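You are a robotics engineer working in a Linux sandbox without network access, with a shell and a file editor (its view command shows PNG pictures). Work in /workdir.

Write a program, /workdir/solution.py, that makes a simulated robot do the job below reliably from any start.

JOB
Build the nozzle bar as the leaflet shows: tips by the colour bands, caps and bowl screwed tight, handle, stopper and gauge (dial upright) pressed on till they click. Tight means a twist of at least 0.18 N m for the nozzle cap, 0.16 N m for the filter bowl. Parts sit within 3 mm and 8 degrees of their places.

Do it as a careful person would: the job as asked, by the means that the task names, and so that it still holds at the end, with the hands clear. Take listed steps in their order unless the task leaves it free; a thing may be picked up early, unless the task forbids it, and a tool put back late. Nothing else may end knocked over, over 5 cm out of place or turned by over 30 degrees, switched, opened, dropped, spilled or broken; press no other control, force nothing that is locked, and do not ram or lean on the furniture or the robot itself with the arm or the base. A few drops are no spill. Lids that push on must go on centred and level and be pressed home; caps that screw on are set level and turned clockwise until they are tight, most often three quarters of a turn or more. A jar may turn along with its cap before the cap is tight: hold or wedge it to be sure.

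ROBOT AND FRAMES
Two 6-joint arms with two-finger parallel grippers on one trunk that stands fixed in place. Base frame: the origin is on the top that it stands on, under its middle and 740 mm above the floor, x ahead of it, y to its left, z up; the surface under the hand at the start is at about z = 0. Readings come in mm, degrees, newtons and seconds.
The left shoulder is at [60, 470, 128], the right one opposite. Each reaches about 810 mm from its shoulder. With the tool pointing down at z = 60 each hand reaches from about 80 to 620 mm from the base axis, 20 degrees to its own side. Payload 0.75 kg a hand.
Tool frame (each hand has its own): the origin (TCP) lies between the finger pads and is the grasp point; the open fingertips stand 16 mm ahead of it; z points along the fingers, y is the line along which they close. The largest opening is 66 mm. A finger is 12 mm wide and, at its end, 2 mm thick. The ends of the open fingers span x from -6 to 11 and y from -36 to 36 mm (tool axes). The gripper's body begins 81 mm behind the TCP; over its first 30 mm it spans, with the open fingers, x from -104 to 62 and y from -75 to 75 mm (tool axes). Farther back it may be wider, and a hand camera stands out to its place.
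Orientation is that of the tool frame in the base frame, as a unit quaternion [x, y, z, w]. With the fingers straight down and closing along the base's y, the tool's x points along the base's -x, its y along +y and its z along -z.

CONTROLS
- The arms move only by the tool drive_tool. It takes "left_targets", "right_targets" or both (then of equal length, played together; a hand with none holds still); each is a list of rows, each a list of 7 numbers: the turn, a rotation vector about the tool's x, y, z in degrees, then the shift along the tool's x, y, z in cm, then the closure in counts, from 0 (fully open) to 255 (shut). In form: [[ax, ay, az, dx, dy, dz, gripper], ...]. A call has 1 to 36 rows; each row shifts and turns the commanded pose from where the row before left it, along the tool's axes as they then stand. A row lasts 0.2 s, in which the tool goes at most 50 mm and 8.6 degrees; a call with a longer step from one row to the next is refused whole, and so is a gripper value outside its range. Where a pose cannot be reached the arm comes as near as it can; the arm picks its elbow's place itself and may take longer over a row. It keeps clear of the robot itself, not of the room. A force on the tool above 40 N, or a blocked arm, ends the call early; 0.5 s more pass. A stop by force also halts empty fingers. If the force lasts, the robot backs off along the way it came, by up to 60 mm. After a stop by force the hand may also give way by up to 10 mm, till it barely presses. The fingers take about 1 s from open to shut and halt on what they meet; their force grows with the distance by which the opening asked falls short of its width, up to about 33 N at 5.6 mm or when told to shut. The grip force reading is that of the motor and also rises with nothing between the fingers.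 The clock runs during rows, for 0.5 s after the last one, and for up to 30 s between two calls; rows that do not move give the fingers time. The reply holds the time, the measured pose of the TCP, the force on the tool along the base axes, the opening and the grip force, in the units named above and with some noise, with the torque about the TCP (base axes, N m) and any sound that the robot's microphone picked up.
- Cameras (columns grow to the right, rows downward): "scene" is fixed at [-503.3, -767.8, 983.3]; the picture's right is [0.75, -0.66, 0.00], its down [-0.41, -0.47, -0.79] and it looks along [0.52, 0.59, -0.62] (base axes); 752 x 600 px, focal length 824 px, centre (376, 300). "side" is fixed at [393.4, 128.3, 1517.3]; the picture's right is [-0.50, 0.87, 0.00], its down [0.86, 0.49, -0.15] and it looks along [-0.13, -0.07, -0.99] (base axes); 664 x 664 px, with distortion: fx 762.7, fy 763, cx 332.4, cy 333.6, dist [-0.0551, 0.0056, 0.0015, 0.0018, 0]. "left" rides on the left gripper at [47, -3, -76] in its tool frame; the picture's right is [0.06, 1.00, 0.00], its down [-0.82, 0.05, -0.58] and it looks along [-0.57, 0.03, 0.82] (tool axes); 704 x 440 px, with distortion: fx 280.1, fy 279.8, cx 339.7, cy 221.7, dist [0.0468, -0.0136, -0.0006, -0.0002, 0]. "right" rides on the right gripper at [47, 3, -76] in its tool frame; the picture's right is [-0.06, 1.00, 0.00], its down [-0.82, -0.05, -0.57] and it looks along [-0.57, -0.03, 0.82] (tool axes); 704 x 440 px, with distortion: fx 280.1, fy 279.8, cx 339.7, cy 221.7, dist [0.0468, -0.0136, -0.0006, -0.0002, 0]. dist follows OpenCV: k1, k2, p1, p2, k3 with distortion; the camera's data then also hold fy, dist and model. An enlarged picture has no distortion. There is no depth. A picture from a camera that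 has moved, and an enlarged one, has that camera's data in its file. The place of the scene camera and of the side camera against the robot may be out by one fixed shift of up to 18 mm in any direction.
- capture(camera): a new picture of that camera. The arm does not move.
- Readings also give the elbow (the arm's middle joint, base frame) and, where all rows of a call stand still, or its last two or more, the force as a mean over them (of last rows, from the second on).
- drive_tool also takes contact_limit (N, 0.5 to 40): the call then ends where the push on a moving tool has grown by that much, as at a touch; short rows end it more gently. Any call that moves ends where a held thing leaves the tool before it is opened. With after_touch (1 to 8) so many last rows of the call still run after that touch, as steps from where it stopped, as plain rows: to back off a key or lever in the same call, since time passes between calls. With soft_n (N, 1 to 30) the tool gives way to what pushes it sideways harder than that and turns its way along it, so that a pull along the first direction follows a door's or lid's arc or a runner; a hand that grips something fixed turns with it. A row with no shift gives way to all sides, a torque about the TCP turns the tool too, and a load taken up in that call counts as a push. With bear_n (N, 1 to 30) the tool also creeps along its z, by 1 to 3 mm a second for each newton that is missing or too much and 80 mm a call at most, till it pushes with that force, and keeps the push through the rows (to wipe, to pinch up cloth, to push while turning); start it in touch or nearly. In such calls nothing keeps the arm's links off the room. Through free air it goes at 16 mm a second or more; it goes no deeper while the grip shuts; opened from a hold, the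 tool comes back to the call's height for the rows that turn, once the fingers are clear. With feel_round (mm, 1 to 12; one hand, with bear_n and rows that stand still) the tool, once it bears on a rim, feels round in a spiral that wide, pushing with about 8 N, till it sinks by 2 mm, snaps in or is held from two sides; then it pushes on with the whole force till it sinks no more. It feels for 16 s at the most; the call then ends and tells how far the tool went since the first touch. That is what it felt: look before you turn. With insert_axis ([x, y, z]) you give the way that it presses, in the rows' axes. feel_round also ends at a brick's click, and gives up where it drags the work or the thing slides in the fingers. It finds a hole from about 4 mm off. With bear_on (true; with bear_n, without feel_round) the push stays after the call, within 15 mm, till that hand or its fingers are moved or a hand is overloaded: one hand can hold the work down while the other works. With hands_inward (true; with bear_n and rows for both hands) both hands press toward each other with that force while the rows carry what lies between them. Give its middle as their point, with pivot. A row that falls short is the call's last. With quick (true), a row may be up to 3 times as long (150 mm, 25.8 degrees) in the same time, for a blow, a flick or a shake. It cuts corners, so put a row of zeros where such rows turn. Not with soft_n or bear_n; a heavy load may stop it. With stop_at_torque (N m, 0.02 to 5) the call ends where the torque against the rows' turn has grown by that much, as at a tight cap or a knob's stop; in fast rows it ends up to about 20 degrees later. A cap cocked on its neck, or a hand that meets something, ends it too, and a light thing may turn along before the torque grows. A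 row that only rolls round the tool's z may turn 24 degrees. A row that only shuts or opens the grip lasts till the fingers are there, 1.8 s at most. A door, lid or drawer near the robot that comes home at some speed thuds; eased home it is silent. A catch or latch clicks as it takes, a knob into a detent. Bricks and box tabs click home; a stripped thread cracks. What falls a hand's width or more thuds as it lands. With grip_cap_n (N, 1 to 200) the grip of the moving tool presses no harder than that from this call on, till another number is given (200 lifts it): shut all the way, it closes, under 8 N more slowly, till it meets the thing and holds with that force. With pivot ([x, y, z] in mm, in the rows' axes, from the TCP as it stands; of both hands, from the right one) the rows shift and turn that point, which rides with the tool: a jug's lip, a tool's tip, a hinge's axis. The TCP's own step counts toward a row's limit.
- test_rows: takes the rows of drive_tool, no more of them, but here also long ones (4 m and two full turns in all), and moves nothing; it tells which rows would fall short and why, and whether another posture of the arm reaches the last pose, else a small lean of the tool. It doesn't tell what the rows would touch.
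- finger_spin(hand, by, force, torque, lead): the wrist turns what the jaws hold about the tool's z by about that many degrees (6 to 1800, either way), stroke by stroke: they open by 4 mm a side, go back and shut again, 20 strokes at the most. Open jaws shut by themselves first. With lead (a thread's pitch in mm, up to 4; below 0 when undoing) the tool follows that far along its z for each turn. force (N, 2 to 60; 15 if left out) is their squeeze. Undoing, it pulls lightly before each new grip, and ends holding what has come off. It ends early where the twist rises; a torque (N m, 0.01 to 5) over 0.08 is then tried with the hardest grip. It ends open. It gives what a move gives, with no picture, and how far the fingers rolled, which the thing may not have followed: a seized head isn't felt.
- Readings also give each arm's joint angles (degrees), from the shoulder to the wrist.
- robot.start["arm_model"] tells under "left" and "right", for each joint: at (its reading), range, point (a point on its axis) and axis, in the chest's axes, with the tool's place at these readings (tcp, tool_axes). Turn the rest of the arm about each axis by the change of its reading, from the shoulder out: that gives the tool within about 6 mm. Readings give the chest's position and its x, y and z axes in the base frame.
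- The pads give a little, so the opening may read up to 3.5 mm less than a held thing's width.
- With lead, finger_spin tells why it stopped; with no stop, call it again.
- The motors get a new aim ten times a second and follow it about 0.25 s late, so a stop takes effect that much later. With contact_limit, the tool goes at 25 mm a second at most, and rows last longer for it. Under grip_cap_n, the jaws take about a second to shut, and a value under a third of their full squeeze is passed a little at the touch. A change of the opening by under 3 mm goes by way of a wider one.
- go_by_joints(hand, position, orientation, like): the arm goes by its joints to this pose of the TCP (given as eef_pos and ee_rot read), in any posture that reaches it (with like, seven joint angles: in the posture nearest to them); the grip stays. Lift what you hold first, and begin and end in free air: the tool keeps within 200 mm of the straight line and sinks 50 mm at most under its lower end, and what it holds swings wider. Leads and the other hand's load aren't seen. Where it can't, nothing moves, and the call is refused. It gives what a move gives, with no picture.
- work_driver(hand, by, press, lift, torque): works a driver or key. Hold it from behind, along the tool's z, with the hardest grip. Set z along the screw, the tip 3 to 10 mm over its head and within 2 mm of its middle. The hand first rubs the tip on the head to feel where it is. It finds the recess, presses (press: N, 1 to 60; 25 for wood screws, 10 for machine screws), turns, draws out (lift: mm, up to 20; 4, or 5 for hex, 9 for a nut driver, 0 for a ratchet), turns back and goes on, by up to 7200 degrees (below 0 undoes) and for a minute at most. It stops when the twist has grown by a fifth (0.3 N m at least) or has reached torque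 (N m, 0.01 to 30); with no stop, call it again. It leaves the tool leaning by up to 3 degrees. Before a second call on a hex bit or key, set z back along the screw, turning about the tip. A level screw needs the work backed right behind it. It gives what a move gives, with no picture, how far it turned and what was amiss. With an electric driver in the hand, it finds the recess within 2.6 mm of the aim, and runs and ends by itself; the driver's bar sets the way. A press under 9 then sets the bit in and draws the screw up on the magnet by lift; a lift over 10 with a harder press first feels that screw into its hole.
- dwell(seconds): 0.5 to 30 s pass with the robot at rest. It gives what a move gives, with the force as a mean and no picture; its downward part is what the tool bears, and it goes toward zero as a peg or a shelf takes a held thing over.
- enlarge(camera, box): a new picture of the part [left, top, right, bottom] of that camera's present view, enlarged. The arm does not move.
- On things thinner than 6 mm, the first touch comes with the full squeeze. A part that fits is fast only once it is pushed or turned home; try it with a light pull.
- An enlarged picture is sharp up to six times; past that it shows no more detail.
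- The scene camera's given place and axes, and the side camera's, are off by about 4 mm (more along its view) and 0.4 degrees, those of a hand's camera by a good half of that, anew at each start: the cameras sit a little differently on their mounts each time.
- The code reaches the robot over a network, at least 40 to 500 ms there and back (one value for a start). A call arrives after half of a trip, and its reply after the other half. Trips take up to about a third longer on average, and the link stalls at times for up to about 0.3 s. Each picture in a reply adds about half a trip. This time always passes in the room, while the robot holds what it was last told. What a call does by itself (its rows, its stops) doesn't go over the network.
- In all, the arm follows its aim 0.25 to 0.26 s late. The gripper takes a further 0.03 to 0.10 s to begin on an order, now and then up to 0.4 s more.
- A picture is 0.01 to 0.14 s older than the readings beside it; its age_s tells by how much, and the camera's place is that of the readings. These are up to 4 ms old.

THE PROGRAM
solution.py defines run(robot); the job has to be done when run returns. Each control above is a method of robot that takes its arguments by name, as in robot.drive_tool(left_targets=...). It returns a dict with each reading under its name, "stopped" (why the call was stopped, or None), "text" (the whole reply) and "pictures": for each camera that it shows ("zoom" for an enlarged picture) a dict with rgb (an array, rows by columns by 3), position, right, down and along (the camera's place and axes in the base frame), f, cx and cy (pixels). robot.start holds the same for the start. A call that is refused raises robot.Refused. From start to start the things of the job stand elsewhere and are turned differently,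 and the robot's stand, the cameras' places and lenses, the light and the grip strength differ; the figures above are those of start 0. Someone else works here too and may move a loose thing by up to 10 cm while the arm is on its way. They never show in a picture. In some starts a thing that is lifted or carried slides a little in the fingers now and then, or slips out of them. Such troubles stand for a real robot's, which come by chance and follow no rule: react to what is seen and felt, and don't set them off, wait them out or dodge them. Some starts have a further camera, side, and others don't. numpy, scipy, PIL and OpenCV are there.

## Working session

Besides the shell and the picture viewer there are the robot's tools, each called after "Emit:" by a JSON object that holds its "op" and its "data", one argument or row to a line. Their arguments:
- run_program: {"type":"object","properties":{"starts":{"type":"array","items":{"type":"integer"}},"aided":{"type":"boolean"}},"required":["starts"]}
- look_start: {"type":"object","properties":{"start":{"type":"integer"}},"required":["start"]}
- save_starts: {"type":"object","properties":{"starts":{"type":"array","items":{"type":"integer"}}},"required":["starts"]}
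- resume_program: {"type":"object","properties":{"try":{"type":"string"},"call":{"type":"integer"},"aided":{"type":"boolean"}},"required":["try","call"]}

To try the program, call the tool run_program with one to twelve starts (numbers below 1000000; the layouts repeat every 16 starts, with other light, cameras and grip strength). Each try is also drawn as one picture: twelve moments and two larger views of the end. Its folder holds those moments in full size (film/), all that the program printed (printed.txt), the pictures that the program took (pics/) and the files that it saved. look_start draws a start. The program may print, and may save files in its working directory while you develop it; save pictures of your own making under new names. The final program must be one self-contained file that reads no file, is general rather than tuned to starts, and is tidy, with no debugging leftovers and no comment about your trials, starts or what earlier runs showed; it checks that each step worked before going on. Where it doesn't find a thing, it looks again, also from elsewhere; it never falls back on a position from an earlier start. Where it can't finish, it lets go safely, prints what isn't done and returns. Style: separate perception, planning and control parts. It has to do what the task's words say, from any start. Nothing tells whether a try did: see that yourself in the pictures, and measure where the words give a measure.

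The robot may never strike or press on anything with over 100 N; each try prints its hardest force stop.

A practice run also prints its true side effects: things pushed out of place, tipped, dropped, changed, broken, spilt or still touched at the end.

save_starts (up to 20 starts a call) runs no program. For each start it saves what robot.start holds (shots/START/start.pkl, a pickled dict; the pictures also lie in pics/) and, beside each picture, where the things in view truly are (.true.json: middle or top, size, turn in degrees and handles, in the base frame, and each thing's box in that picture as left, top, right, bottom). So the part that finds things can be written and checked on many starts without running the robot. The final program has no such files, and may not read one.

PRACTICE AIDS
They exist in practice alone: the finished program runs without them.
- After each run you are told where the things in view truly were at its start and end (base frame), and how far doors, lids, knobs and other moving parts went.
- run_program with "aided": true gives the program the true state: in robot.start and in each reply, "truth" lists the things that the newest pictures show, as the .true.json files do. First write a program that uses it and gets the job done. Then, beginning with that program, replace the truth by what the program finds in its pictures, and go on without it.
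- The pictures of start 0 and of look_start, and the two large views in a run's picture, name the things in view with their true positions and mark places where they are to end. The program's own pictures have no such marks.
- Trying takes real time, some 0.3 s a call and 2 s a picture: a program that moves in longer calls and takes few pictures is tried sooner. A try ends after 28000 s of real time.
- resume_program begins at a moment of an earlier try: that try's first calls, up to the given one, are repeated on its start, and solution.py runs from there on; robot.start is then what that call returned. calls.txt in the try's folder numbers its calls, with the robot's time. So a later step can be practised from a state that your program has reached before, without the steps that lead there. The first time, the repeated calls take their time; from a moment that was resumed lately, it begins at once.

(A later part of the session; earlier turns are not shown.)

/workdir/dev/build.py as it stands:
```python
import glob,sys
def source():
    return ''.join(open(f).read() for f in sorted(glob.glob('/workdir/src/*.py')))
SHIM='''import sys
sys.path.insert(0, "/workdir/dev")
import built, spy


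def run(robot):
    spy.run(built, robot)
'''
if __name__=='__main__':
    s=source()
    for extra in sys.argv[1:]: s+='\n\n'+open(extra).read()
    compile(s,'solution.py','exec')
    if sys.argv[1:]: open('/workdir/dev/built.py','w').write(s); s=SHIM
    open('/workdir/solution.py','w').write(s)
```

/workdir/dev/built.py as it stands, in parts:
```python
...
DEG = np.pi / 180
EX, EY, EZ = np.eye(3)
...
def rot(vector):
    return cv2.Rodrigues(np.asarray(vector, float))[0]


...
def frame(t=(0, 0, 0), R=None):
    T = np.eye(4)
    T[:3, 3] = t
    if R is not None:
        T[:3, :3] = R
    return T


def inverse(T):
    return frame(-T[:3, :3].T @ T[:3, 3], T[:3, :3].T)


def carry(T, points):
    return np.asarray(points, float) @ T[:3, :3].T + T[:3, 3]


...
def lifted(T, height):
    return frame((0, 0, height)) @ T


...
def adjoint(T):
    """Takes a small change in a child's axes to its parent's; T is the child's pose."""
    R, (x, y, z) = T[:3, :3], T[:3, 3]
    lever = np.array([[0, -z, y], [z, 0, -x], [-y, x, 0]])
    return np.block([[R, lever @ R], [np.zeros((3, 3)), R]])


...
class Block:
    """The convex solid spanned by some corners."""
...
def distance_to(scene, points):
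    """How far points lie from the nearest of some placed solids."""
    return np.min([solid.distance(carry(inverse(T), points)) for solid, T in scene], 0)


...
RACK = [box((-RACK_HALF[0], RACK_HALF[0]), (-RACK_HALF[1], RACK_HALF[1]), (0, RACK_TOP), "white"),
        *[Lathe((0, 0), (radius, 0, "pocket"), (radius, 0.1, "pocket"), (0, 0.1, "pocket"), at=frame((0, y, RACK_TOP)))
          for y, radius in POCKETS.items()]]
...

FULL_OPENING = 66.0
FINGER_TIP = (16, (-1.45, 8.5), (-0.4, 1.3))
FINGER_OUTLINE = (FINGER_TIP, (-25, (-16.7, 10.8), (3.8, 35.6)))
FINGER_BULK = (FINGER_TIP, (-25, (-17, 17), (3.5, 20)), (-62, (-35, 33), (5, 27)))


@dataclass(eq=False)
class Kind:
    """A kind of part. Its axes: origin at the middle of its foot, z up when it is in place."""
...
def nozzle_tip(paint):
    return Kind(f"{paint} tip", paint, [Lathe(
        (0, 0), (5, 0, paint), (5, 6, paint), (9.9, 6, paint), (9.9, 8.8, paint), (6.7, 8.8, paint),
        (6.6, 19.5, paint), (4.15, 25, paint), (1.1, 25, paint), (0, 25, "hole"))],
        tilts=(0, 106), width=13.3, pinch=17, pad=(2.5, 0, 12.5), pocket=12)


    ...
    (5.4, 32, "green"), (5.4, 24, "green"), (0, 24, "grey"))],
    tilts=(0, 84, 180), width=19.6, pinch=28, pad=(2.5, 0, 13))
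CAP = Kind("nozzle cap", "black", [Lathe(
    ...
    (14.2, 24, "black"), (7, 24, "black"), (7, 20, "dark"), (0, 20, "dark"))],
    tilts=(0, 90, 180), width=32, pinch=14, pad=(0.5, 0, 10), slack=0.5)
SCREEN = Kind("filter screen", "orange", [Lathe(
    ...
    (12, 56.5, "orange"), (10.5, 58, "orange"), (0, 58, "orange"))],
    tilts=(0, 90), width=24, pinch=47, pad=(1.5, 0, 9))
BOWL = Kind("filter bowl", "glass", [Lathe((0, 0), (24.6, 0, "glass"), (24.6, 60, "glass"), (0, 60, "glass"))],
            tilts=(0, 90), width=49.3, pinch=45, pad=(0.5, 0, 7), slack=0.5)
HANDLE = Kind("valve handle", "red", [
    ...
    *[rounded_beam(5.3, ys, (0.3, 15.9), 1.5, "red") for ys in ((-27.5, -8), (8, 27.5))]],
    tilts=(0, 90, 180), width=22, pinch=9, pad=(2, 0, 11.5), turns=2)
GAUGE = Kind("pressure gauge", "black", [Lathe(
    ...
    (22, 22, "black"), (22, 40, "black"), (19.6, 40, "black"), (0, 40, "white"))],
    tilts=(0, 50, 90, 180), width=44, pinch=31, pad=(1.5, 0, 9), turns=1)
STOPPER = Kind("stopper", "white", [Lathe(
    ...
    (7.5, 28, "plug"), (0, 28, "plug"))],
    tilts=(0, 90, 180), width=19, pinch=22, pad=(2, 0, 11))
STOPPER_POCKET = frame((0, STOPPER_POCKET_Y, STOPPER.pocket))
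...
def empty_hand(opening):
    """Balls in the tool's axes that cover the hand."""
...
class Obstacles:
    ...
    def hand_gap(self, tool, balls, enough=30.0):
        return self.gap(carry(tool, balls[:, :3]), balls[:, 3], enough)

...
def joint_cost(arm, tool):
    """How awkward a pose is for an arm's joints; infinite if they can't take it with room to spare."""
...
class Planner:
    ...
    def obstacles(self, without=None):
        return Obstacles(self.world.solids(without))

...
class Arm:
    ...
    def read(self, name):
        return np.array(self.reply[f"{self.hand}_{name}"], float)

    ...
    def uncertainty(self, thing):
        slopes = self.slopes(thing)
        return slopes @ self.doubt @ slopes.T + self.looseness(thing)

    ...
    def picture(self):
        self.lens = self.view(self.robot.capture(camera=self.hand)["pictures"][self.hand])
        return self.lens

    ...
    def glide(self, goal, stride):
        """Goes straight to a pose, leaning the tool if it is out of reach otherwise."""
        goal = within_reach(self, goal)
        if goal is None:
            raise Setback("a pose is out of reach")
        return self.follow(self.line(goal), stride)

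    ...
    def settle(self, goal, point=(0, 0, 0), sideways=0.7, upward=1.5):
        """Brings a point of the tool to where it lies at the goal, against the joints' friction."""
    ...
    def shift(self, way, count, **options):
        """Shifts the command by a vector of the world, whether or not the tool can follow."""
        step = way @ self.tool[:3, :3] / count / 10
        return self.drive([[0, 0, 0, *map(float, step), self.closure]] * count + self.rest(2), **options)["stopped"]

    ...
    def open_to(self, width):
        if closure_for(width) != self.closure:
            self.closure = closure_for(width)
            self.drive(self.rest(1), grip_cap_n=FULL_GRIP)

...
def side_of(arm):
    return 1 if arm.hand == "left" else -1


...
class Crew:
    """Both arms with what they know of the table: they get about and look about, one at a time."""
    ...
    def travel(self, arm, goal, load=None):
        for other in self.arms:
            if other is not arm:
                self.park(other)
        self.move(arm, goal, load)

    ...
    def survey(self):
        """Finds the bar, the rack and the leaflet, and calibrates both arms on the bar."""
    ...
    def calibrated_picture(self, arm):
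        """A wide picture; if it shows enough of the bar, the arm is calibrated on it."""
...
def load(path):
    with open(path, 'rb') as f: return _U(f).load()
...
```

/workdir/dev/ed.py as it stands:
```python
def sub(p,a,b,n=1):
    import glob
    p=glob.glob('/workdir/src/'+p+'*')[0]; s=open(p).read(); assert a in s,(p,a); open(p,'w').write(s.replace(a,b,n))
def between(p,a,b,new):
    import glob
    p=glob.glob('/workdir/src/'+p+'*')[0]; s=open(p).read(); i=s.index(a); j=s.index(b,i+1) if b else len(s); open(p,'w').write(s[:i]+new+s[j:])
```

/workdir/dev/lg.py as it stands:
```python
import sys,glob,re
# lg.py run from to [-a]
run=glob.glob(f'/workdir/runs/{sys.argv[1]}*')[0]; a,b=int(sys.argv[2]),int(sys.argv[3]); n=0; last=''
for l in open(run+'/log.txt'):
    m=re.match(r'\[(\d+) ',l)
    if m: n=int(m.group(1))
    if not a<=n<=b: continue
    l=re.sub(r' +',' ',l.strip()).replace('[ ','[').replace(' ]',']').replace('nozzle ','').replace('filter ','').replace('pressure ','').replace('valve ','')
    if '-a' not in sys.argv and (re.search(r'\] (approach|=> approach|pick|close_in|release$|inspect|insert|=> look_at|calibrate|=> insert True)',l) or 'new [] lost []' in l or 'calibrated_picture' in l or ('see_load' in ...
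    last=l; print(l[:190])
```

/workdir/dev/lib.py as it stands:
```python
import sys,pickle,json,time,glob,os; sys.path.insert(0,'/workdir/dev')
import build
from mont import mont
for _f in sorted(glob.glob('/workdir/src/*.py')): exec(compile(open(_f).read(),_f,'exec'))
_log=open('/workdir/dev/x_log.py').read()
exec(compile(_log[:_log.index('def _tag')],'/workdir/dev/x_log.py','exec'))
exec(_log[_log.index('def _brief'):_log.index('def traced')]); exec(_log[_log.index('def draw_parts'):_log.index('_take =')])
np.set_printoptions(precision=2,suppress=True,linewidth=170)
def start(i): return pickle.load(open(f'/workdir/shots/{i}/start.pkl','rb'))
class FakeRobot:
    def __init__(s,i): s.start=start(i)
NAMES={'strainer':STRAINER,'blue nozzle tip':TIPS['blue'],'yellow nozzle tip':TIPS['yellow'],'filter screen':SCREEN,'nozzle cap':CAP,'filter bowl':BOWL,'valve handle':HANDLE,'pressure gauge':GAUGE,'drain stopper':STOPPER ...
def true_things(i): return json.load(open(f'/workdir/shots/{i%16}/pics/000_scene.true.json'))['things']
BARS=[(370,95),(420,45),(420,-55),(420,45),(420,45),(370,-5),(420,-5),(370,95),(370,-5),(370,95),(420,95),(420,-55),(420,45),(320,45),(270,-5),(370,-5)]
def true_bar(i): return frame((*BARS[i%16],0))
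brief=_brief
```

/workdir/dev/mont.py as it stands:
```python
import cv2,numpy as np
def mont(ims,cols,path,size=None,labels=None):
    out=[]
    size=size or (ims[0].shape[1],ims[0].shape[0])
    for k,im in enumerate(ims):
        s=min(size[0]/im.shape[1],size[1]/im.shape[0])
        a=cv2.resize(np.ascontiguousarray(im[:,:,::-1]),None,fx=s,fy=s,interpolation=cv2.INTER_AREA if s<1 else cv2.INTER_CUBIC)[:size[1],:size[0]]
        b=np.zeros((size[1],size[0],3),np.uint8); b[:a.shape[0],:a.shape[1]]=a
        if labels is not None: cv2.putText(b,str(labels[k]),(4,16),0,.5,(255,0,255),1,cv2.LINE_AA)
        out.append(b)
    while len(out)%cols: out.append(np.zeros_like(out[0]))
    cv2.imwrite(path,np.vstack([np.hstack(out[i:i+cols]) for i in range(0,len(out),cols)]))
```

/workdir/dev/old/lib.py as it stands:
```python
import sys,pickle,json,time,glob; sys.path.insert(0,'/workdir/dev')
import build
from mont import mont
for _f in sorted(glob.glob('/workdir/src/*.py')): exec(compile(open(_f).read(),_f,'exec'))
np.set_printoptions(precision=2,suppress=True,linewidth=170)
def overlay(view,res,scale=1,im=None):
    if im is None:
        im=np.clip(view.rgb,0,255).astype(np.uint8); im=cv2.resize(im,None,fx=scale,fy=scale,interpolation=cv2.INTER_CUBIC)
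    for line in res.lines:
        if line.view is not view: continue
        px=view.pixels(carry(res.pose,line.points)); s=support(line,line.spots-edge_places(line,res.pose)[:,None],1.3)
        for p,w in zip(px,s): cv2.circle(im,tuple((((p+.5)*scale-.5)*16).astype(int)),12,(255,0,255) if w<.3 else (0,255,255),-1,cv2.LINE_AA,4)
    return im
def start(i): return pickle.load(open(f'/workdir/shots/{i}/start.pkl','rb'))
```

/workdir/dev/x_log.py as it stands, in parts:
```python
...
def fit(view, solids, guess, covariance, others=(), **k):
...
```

View /workdir/pics/s1.png

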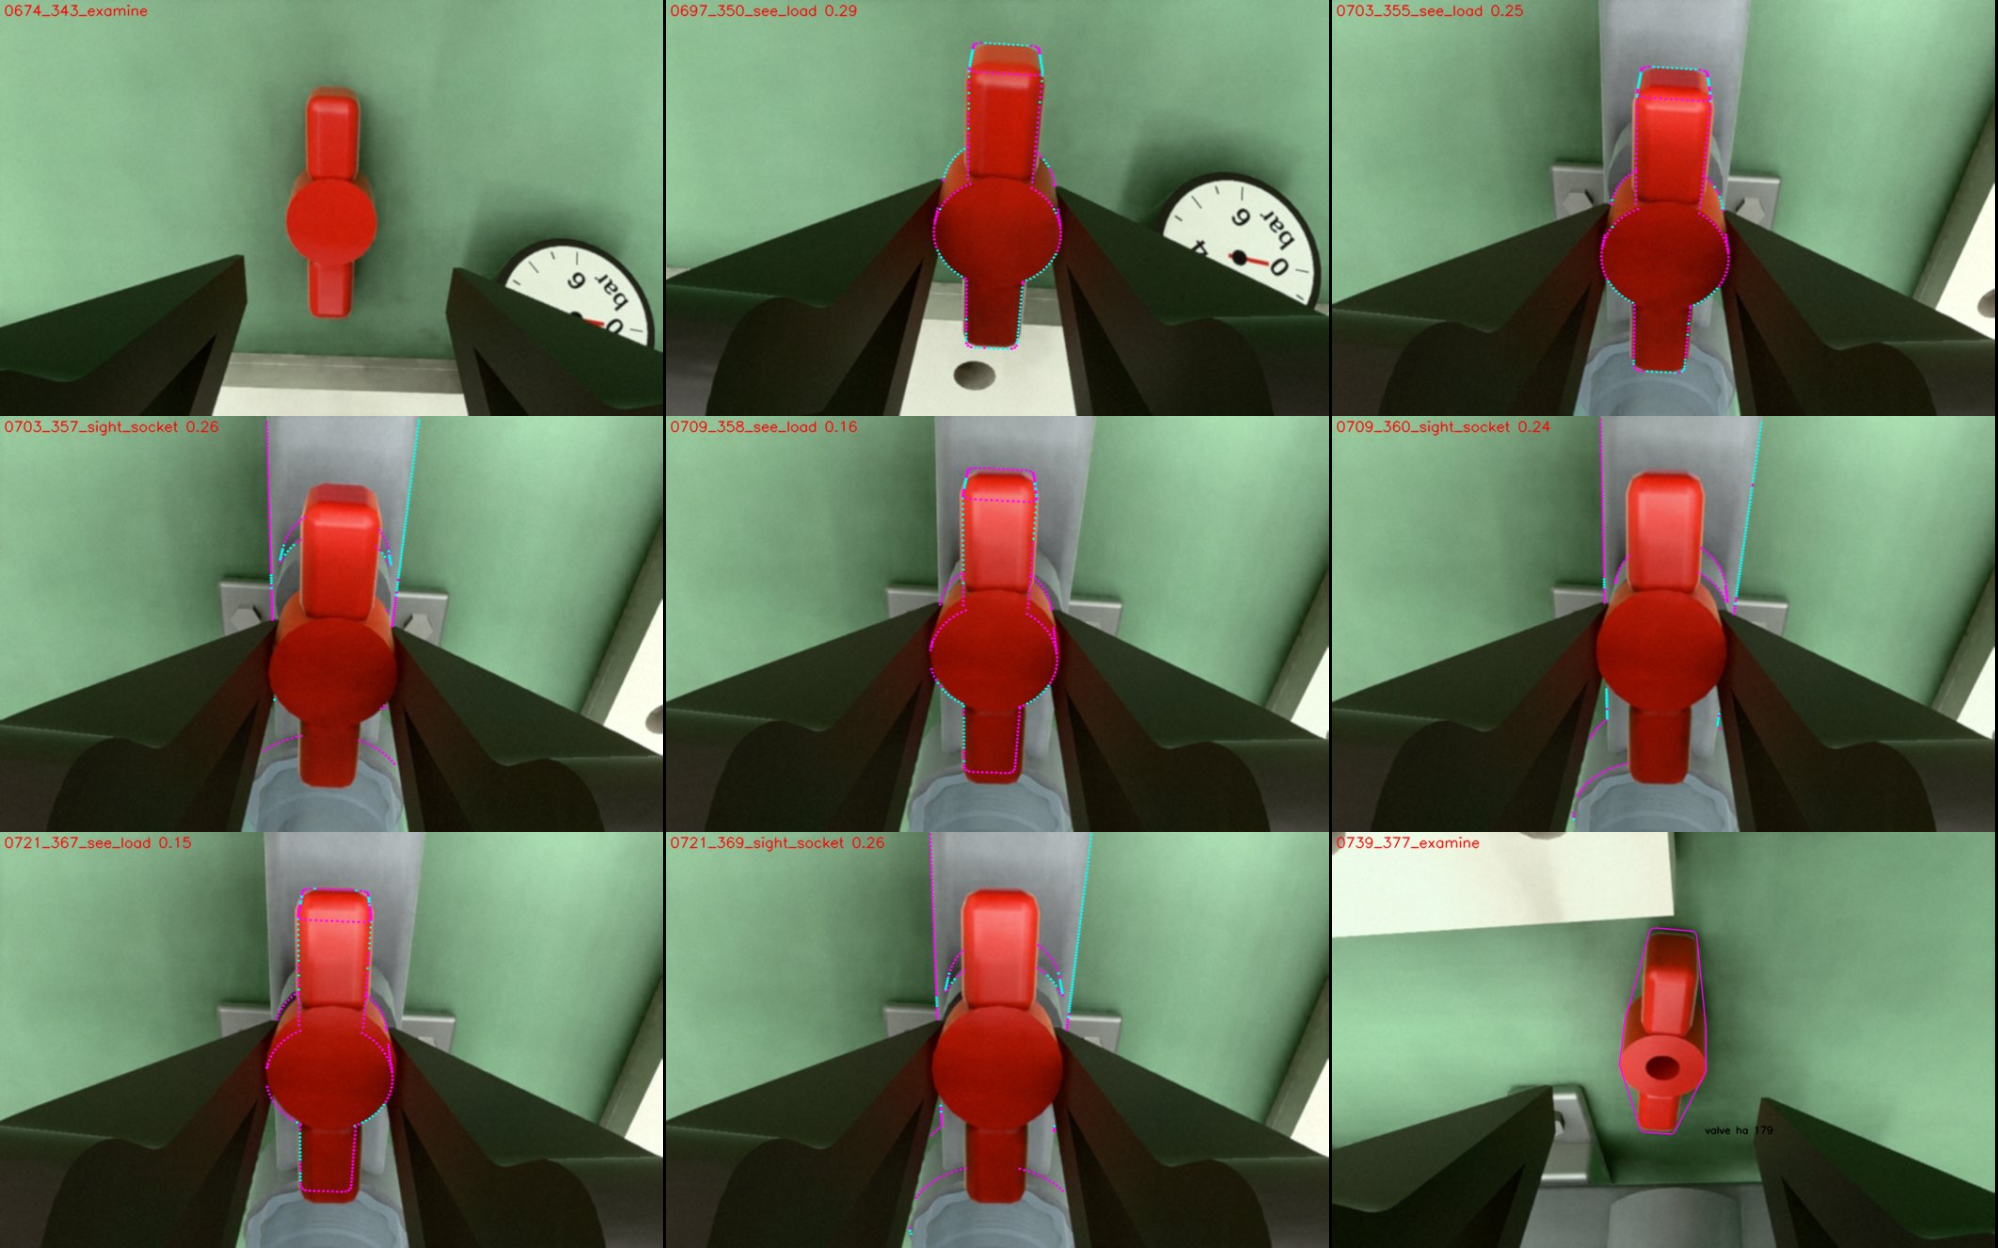

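View /workdir/pics/s.png

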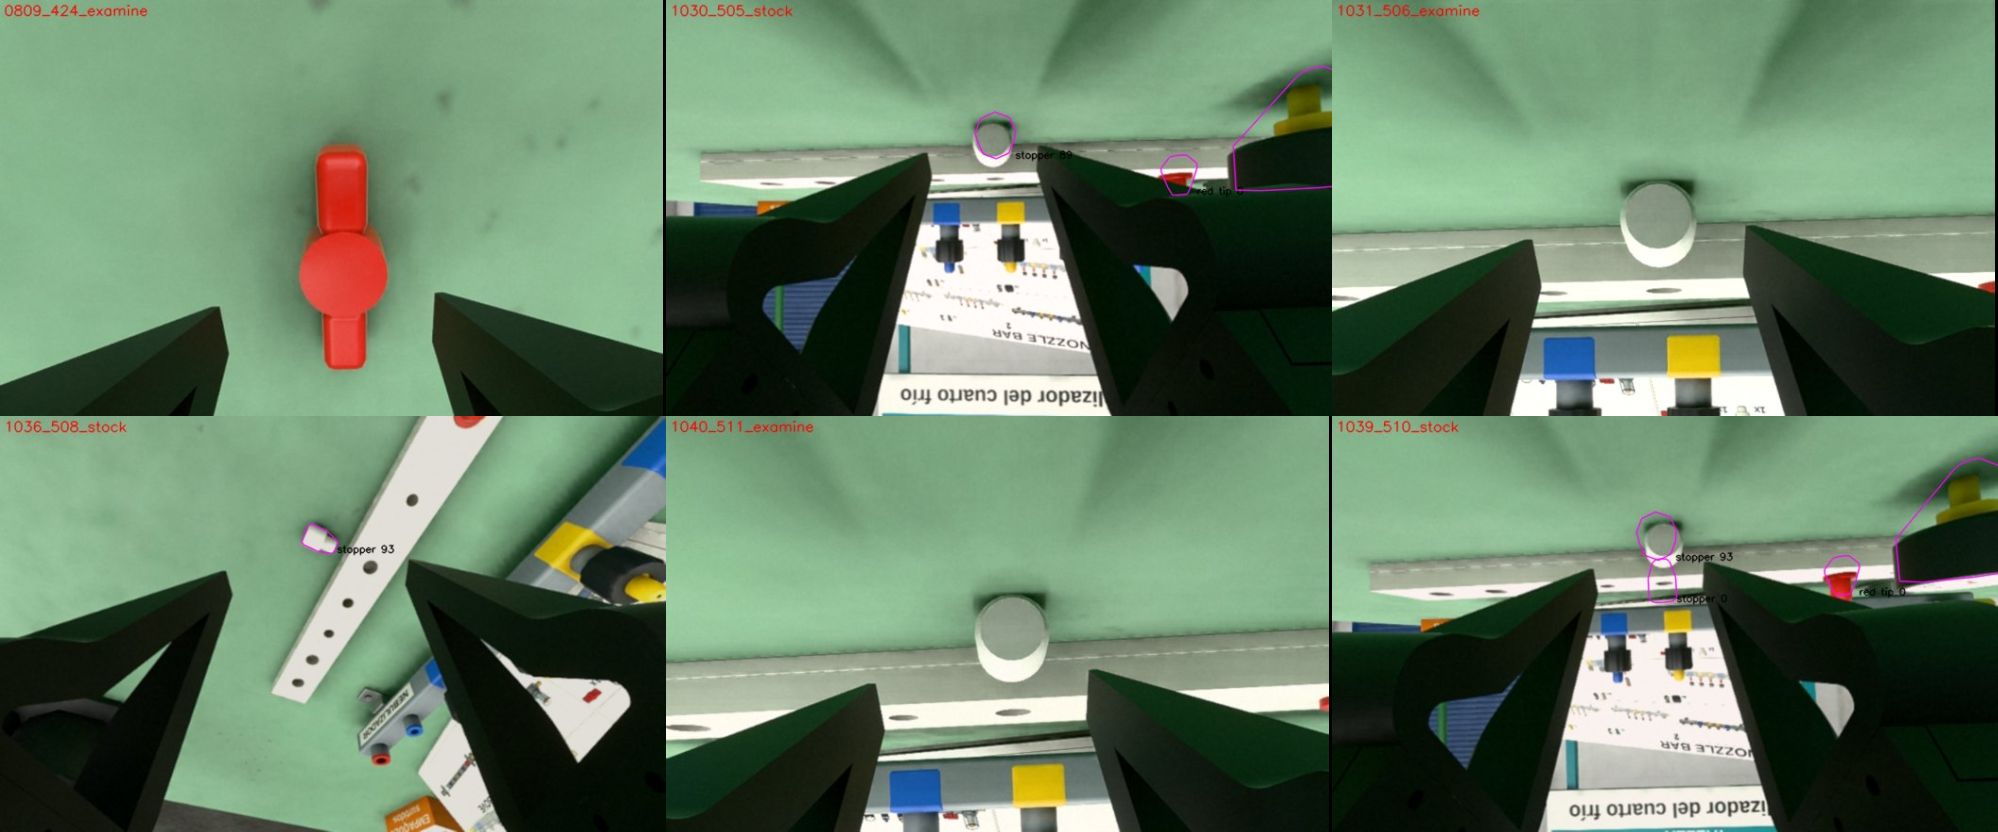

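```bash
cd /workdir; python3 dev/lg.py '023*45' 335 400 -a | grep -v 'calibrate\|new \[\] lost' | cut -c1-200 | head -70; grep -n "yellow tip" runs/023_start43/log.txt | grep -v stock | head -30 | cut -c1-150
```

```text
[336 666] fit 293_pinpoint score 0.37 n 230 chg [-0.3 -0. 0.9 -0.1 0.2 0.1]
[336 666] settle miss [-0.3 0.4 -3.4] F [1. 0.3 0.7]
[337 669] settle miss [0.1 1.2 -0.9] F [-0.1 -0.1 1.]
[338 670] grip F [-0.1 -0.9 2.8] z 29.3 open 10.9
[338 670] => close_in blue tip@[221.9 235.4 -0.6] t0.2 y1.3
[340 672] fit 294_see_load score 0.31 n 174 chg [-0.1 0.1 -0. 0.5 -0. 0.]
[340 672] fit 295_see_load score 0.32 n 174 chg [-0.1 0.2 0. 0.8 -0.1 0.1]
[340 672] choose_placing P(True [310. 160. 80.] t0.0 y4.7 c0.1)
[340 672] insert blue tip 1 [310. 160. 80.] t0.0 y4.7
[340 672] move left [312.5 160.5 134.] t179.5 y-170.5 blue tip@[2.4 0.1 30.] t179.5 y-175.2
[342 675] fit 296_see_load score 0.35 n 175 chg [-0.1 0. -0.1 0.1 0.2 0.]
[342 675] fit 297_see_load score 0.35 n 175 chg [-0. 0.1 -0.4 0.2 0.4 0.]
[342 675] fit 298_sight_socket score 0.47 n 771 chg [0.5 -0.2 0.9 -0.2 0.1 0.]
[346 680] settle miss [-0.5 -0.3 2.5] F [1. -1.9 0.1]
[347 680] fit 299_see_load score 0.34 n 175 chg [-0. -0. -0. -0. 0.1 0.]
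[347 680] fit 300_see_load score 0.34 n 175 chg [0. -0. -0.1 -0.1 0.2 0.]
[347 680] fit 301_sight_socket score 0.46 n 769 chg [0.2 0.1 0.4 -0.2 0.1 -0.]
[347 680] settle miss [-0.5 -0.1 2.2] F [1. -1.9 0.1]
[350 684] fit 302_see_load score 0.31 n 146 chg [0.2 0. -0. 0. -0.5 -0.]
[350 684] fit 303_see_load score 0.31 n 148 chg [0.3 0.1 0.2 0.2 -1. -0.]
[350 684] fit 304_sight_socket score 0.45 n 745 chg [0.4 -0.4 0.8 -0.2 0.1 -0.1]
[350 684] => insert True
[350 684] release
[352 688] => release blue tip@[311.3 159.6 79.] t0.6 y4.8
[352 688] inspect left blue tip 1 blue tip@[311.3 159.6 79.] t0.6 y4.8
[353 688] fit 305_inspect score 0.47 n 761 chg [0.3 -0.1 0.5 -0.2 0.2 -0.]
[353 688] fit 306_inspect score 0.35 n 186 chg [0.7 -0.7 -1.4 0.1 0.6 0.2]
[353 688] fit 307_inspect score 0.36 n 200 chg [0.1 -0. -0.7 0.5 1.2 0.]
[353 688] ==== ADVANCE yellow tip 2 try 1
[353 688] pick yellow tip@[140.7 172.3 11.] t103.2 y2.1 yellow tip 2
[353 688] approach yellow tip@[140.7 172.3 11.] t103.2 y2.1 function
[353 688] choose_grasp G(left lean58 w13 o28 c7.2) (1.6s)
[353 688] move left [78.3 168.1 49.5] t135.0 y3.9 None
[357 700] examine 310 yellow tip@[139.5 171.3 10.3] t104.4 y11.5 moved [-0.3 -0. 0.6]
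[357 700] choose_grasp G(left lean59 w13 o28 c7.0) (1.4s)
[357 700] => approach (yellow tip@[139.5 171.3 10.3] t104.4 y11.5, G(left lean59 w13 o28 c7.0))
[357 700] close_in yellow tip@[139.5 171.3 10.3] t104.4 y11.5 G(left lean59 w13 o28 c7.0)
[360 705] fit 311_pinpoint score 0.40 n 207 chg [0.6 0.1 -0. -0. -0.3 -0.]
[362 708] settle miss [-0.3 -0.3 -0.1] F [-0.8 -0.1 0.7]
yellow tip 2: stopped in row 2 (left hand): the force on the tool passed its limit at 45 N (the readings are from after the stop); the commanded pose is now the measured one
[368 716] recover yellow tip 2
[370 719] look_at [128.5 171.5 0.] 170
[370 719] move left [139.8 191. 170.] t180.0 y60.0 None
[373 724] ==== ADVANCE yellow tip 2 try 2
[373 724] pick yellow tip@[139.5 171.3 10.3] t104.4 y11.5 yellow tip 2
[373 724] approach yellow tip@[139.5 171.3 10.3] t104.4 y11.5 function
[373 724] choose_grasp G(left lean59 w13 o28 c7.0) (1.5s)
[373 724] move left [77.2 166.3 48.5] t135.0 y4.6 None
[377 731] examine 316 yellow tip@[139.6 171.2 10.2] t104.3 y-0.8 moved [0.1 -0.1 -0.1]
[377 731] choose_grasp G(left lean59 w13 o28 c7.0) (1.4s)
[377 731] => approach (yellow tip@[139.6 171.2 10.2] t104.3 y-0.8, G(left lean59 w13 o28 c7.0))
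[377 731] close_in yellow tip@[139.6 171.2 10.2] t104.3 y-0.8 G(left lean59 w13 o28 c7.0)
[380 737] fit 317_pinpoint score 0.40 n 205 chg [0.4 -0.1 -0.1 -0.2 -0.2 -0.1]
[381 738] settle miss [-0.7 -0.6 0.5] F [-0.4 -0.2 0.5]
yellow tip 2: stopped in row 2 (left hand): the force on the tool passed its limit at 46 N (the readings are from after the stop); the commanded pose is now the measured one
[387 745] recover yellow tip 2
[389 748] look_at [127.4 170.3 0.] 170
[389 748] move left [138.6 189.8 170.] t180.0 y60.0 None
[392 754] ==== ADVANCE yellow tip 2 try 3
[392 754] pick yellow tip@[139.6 171.2 10.2] t104.3 y-0.8 yellow tip 2
[392 754] approach yellow tip@[139.6 171.2 10.2] t104.3 y-0.8 function
[392 754] choose_grasp G(left lean59 w13 o28 c7.0) (1.5s)
[392 754] move left [77.3 166.3 48.4] t135.0 y4.5 None
[396 762] examine 322 yellow tip@[139.7 171.3 10.2] t104.5 y15.0 moved [0.2 0.1 -0.1]
[396 762] choose_grasp G(left lean59 w13 o28 c7.0) (1.4s)
[396 762] => approach (yellow tip@[139.7 171.3 10.2] t104.5 y15.0, G(left lean59 w13 o28 c7.0))
[396 762] close_in yellow tip@[139.7 171.3 10.2] t104.5 y15.0 G(left lean59 w13 o28 c7.0)
[399 767] fit 323_pinpoint score 0.41 n 205 chg [0.3 -0.3 0.2 -0.2 -0.3 -0.]
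[400 768] settle miss [0.1 -0.2 0.1] F [-0.2 -1.2 1.7]
yellow tip 2: stopped in row 2 (left hand): the force on the tool passed its limit at 42 N (the readings are from after the stop); the commanded pose is now the measured one
291:[186 323] ==== ADVANCE yellow tip 2 try 1
292:[186 323] pick yellow tip@[239.9  84.8  10. ] t104.1 y-3.8 yellow tip 2
293:[186 323]  approach yellow tip@[239.9  84.8  10. ] t104.1 y-3.8 function
299:[191 338]   examine 140 yellow tip@[243.3  85.7  10.8] t104.9 y-16.3 moved [-0.2  0.2  0.6] 
301:[191 338]   => approach (yellow tip@[243.3  85.7  10.8] t104.9 y-16.3, G(right lean60 w13 o28 c7.3))
302:[191 338]  close_in yellow tip@[243.3  85.7  10.8] t104.9 y-16.3 G(right lean60 w13 o28 c7.3)
307:[203 357]   => close_in yellow tip@[242.9  85.9  10.1] t104.7 y-16.6
311:[205 359] insert yellow tip 2 [404.1 -15.   80. ] t0.0 y9.9
312:[205 359]  move right [394.8 -16.1 114.9] t119.8 y-172.1 yellow tip@[ 4.8 -0.1 13.5] t119.8 y175.1
323:[222 387] insert yellow tip 2 [404.1 -15.   80. ] t0.0 y9.8
324:[222 387]  move right [394.8 -16.1 114.9] t119.8 y-171.7 yellow tip@[ 4.8 -0.1 13.5] t119.8 y175.3
338:[240 412]  => release yellow tip@[407.3 -13.7  84.2] t0.7 y9.2
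339:[240 412] inspect right yellow tip 2 yellow tip@[407.3 -13.7  84.2] t0.7 y9.2
343:[241 412] ==== ADVANCE yellow tip 3 try 1
344:[241 412] pick yellow tip@[ 333.9 -116.2   -0.4] t0.1 y0.0 yellow tip 3
345:[241 412]  approach yellow tip@[ 333.9 -116.2   -0.4] t0.1 y0.0 function
351:[245 419]   examine 164 yellow tip@[ 334.  -117.5    0.2] t0.2 y-0.0 moved [ 0.1 -1.3  0.6] 
353:[245 419]   => approach (yellow tip@[ 334.  -117.5    0.2] t0.2 y-0.0, G(right lean0 w13 o28 c0.0))
354:[245 419]  close_in yellow tip@[ 334.  -117.5    0.2] t0.2 y-0.0 G(right lean0 w13 o28 c0.0)
359:[251 431]   => close_in yellow tip@[ 334.1 -117.5   -0.2] t0.1 y-0.0
363:[253 433] insert yellow tip 3 [405.9 -85.   80. ] t0.0 y71.2
364:[253 433]  move right [408.7 -84.8 132.1] t179.8 y-177.4 yellow tip@[ 2.9 -0.2 28.1] t179.8 y111.4
378:[268 456]  => release yellow tip@[405.6 -85.2  79.9] t0.0 y70.8
379:[268 456] inspect right yellow tip 3 yellow tip@[405.6 -85.2  79.9] t0.0 y70.8
```

```bash
cd /workdir; grep -h "find_mount \(left\|right\)" runs/0{15,16,17,18,21,22,23}*/log.txt | sed 's/.*find_mount//' | python3 -c "
import sys,re,numpy as np
L={'left':set(),'right':set()}
for l in sys.stdin:
    h=l.split()[0]; L[h].add(tuple(map(float,re.findall(r'-?\d+\.\d*',l))))
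for h in L:
    a=np.array(list(L[h])); print(h,len(a),a.mean(0).round(2),a.std(0).round(2))
"; cd dev; python3 - <<'E'
from lib import *
M={'left':[],'right':[]}
for i in range(32):
    r=FakeRobot(i)
    for h in M: M[h].append(Arm(r,h).mount[:3,3])
for h in M: print(h,np.mean(M[h],0),np.std(M[h],0))
E
```

```text
left 18 [ 46.87  -2.29 -73.61] [2.63 1.49 2.09]
right 20 [ 45.75   2.97 -72.94] [2.03 1.15 2.18]
left [ 47.16  -2.75 -75.16] [0.49 0.43 0.13]
right [ 47.28   3.18 -74.96] [0.95 0.94 0.19]
```

```bash
cd /workdir; cat dev/build.py dev/x_only.py; python3 - <<'E'
import pickle
s=pickle.load(open('/workdir/shots/0/start.pkl','rb')); print(s.keys()); print(s.get('text','')[:1500])
E
grep -rh "heard" runs/0{10,11,12,13,14}*/printed.txt runs/0{10,11,12,13,14}*/log.txt 2>/dev/null | sed 's/.*heard/heard/' | sort | uniq -c | sort -rn | head
```

```text
import glob,sys
def source():
    return ''.join(open(f).read() for f in sorted(glob.glob('/workdir/src/*.py')))
SHIM='''import sys
sys.path.insert(0, "/workdir/dev")
import built, spy


def run(robot):
    spy.run(built, robot)
'''
if __name__=='__main__':
    s=source()
    for extra in sys.argv[1:]: s+='\n\n'+open(extra).read()
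    compile(s,'solution.py','exec')
    if sys.argv[1:]: open('/workdir/dev/built.py','w').write(s); s=SHIM
    open('/workdir/solution.py','w').write(s)

_steps = job_steps
def job_steps(bands):
    s = _steps(bands); return [[s[0][2]], [s[1][2]], [s[2][2]], s[3], s[4]]
_follow = Arm.follow
def follow(s, path, stride=35., **k):
    r = _follow(s, path, stride, **k)
    log('   follow %.0f miss' % stride, s.miss(s.pose(path[-1]), (0, 0, 0)), 'q', (path[-1] - s.angles) / DEG * 10, 'F', s.read('contact_force'), r or '')
    return r
Arm.follow = follow
dict_keys(['stopped', 'text', 'time_s', 'left_eef_pos', 'left_ee_rot', 'left_contact_force', 'left_wrist_torque', 'left_opening', 'left_grasp_force', 'left_joint angles', 'left_elbow', 'right_eef_pos', 'right_ee_rot', 'right_contact_force', 'right_wrist_torque', 'right_opening', 'right_grasp_force', 'right_joint angles', 'right_elbow', 'chest position', 'chest axes', 'pictures', 'arm_model'])
time_s: 0.0
left_eef_pos: [281.7, 215.4, 320.0]
left_ee_rot: [0.001, 1.0, 0.008, -0.007]
left_contact_force: [-1.1, -0.2, 0.6]
left_wrist_torque: [0.01, 0.01, 0.03]
left_opening: 65.9
left_grasp_force: 0.1
left_joint angles: [48.9, -0.7, 0.0, 73.1, 0.1, 108.8, 48.8]
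left_elbow: [96.9, 428.0, 429.0]
right_eef_pos: [345.1, -67.4, 240.0]
right_ee_rot: [-0.005, 1.0, -0.01, -0.007]
right_contact_force: [-0.5, -0.5, 0.0]
right_wrist_torque: [-0.01, -0.01, 0.04]
right_opening: 65.9
right_grasp_force: 0.1
right_joint angles: [54.7, 32.8, 0.0, 39.4, 0.0, 109.2, 54.1]
right_elbow: [183.0, -297.0, 348.0]
chest position: [0.1, -0.1, 128.0]
chest axes: [[1.0, 0.0, 0.0], [0.0, 1.0, 0.0], [0.0, 0.0, 1.0]]
      1 heard: snap']
```

```bash
cd /workdir; cat dev/spy.py; ls runs/023_start38/pics | head -3; ls runs/023_start38/pics | wc -l
```

```text
import time,sys,os,collections,traceback
class Spy:
    def __init__(s,robot): s.__dict__.update(robot=robot,start=robot.start,Refused=robot.Refused,calls=0,spent=collections.defaultdict(lambda:[0,0.,0.]),clock=robot.start.get('time_s',0))
    def __getattr__(s,name):
        if name.startswith('__'): raise AttributeError(name)
        def call(**kw):
            t=time.time(); s.calls+=1; r=getattr(s.robot,name)(**kw); e=s.spent[name]; e[0]+=1; e[1]+=time.time()-t
            if 'time_s' in r: e[2]+=r['time_s']-s.clock; s.clock=r['time_s']
            return r
        return call
def run(mod,robot):
    out=sys.stdout; sys.stdout=open('log.txt','w',buffering=1); s=Spy(robot); t=time.time(); c=time.process_time(); tail=''
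    try: tail=mod.run(s) or ''
    except Exception: tail=traceback.format_exc(limit=-3); traceback.print_exc(file=sys.stdout)
    sys.stdout=out
    print(time.strftime('%H:%M:%S',time.gmtime(t)),'real %.0f cpu %.0f'%(time.time()-t,time.process_time()-c),{k:'%d %.0fs sim %.0f'%tuple(v) for k,v in s.spent.items()},tail)
000_left.json
000_left.png
000_right.json
832
```

```bash
cd /workdir/dev; python3 - <<'E'
s=open('spy.py').read()
s=s.replace("""            return r
        return call""","""            for l in r.get('text','').splitlines():
                if l.strip() and not l.startswith(('left_','right_','time_s','chest')): print('[%d %.0f] SAID %s: %s'%(s.calls+getattr(s,'base',0) if 'base' in s.__dict__ else s.calls,s.clock,name,l[:160]))
            return r
        return call""")
open('spy.py','w').write(s)
from ed import *
between('30_','FULL_OPENING = 66.0','@dataclass(eq=False)\nclass Kind','''FULL_OPENING = 66.0
FINGER_TIP = (14.2, (-0.55, 9.4), (-0.4, 1.3))
FINGER_OUTLINE = (FINGER_TIP, (-26.8, (-15.8, 11.7), (3.8, 35.6)))
FINGER_BULK = (FINGER_TIP, (-27, (-16, 18), (3.5, 20)), (-64, (-34, 34), (5, 27)))


''')
for a,b in (('(2.5, 0, 12.5)','(2.5, 0, 12.7)'),('(2.5, 0, 13))','(2.5, 0, 11.2))'),('(0.5, 0, 10)','(0.5, 0, 8.2)'),('(1.5, 0, 9))','(1.5, 0, 7.2))'),('(0.5, 0, 7),','(0.5, 0, 5.2),'),('(2, 0, 11.5)','(2, 0, 9.7)'),('(1.5, 0, 9), t','(1.5, 0, 7.2), t'),('(2, 0, 11))','(2, 0, 9.2))')): sub('30_',a,b)
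E
cat > x_touch.py <<'E'

def _run(robot):
    crew = Crew(robot); crew.survey(); w = crew.world
    model = w.bar_model + [Block(carry(inverse(w.bar) @ w.rack, RACK[0].corners), 'white')]
    for s in RACK[1:]:
        import copy; c = copy.copy(s); c.at = inverse(w.bar) @ w.rack @ s.at; model.append(c)
    for arm in crew.arms:
        ob = crew.planner.obstacles()
        def tool(p, y, z):
            R = rot(-EY * p * DEG) @ np.diag([-1, 1, -1])
            return w.bar @ frame((-190 + 0.5 * min(p, 0) * -1, y, z), R)
        ys = np.arange(0, 260, 20) * side_of(arm) - w.bar[1, 3] * 0.5
        y = max(ys, key=lambda y: min(ob.hand_gap(tool(p, y, 45), empty_hand(20), 60) - 100 * (joint_cost(arm, tool(p, y, 20)) > 50) for p in (-30, 0, 52)) + min(distance_to(ob.solids, tool(0, y, 10)[None, :3, 3])[0], 40))
        print('arm', arm.hand, 'y', y)
        for p in (0, 24, 45, 52, -24, -35):
            try:
                crew.travel(arm, tool(p, y, 45)); arm.open_to(14)
                if ob.hand_gap(tool(p, y, 24), empty_hand(20)) < 2: print('skip', p); continue
                crew.calibrated_picture(arm)
                arm.settle(tool(p, y, 25), sideways=3, upward=2)
                f0 = arm.read('contact_force')[2]; zs = []
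                for k in range(30):
                    arm.shift(-1.5 * EZ, 1); zs.append((round(arm.tool[2, 3], 1), round(arm.read('contact_force')[2] - f0, 1)))
                    if zs[-1][1] > 4: break
                v = arm.picture()
                f = fit(v, model, w.bar, arm.uncertainty(w.bar), [e for q in w.loose for e in q.solids])
                T = w.bar @ inverse(f.pose) @ arm.tool
                print('TOUCH', arm.hand, p, 'kin z %.1f' % arm.tool[2, 3], 'cam z %.1f' % T[2, 3], 'sd %.1f' % np.sqrt((adjoint(inverse(arm.tool) @ f.pose) @ f.covariance @ adjoint(inverse(arm.tool) @ f.pose).T)[:3, :3].trace()), 'score %.2f' % f.score, 'up', np.round(T[2, :3] * 100), zs[-5:])
                arm.glide(lifted(arm.tool, 30), 10.)
            except Setback as e: print('setback', p, e)
E
cd ..; python3 dev/build.py dev/x_log.py dev/x_touch.py; grep -n "pad=" src/30*
```

```text
108:        tilts=(0, 106), width=13.3, pinch=17, pad=(2.5, 0, 12.7), pocket=12)
115:    tilts=(0, 84, 180), width=19.6, pinch=28, pad=(2.5, 0, 11.2))
119:    tilts=(0, 90, 180), width=32, pinch=14, pad=(0.5, 0, 8.2), slack=0.5)
123:    tilts=(0, 90), width=24, pinch=47, pad=(1.5, 0, 7.2))
125:            tilts=(0, 90), width=49.3, pinch=45, pad=(0.5, 0, 5.2), slack=0.5)
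129:    tilts=(0, 90, 180), width=22, pinch=9, pad=(2, 0, 9.7), turns=2)
133:    tilts=(0, 50, 90, 180), width=44, pinch=31, pad=(1.5, 0, 7.2), turns=1)
137:    tilts=(0, 90, 180), width=19, pinch=22, pad=(2, 0, 9.2))
```

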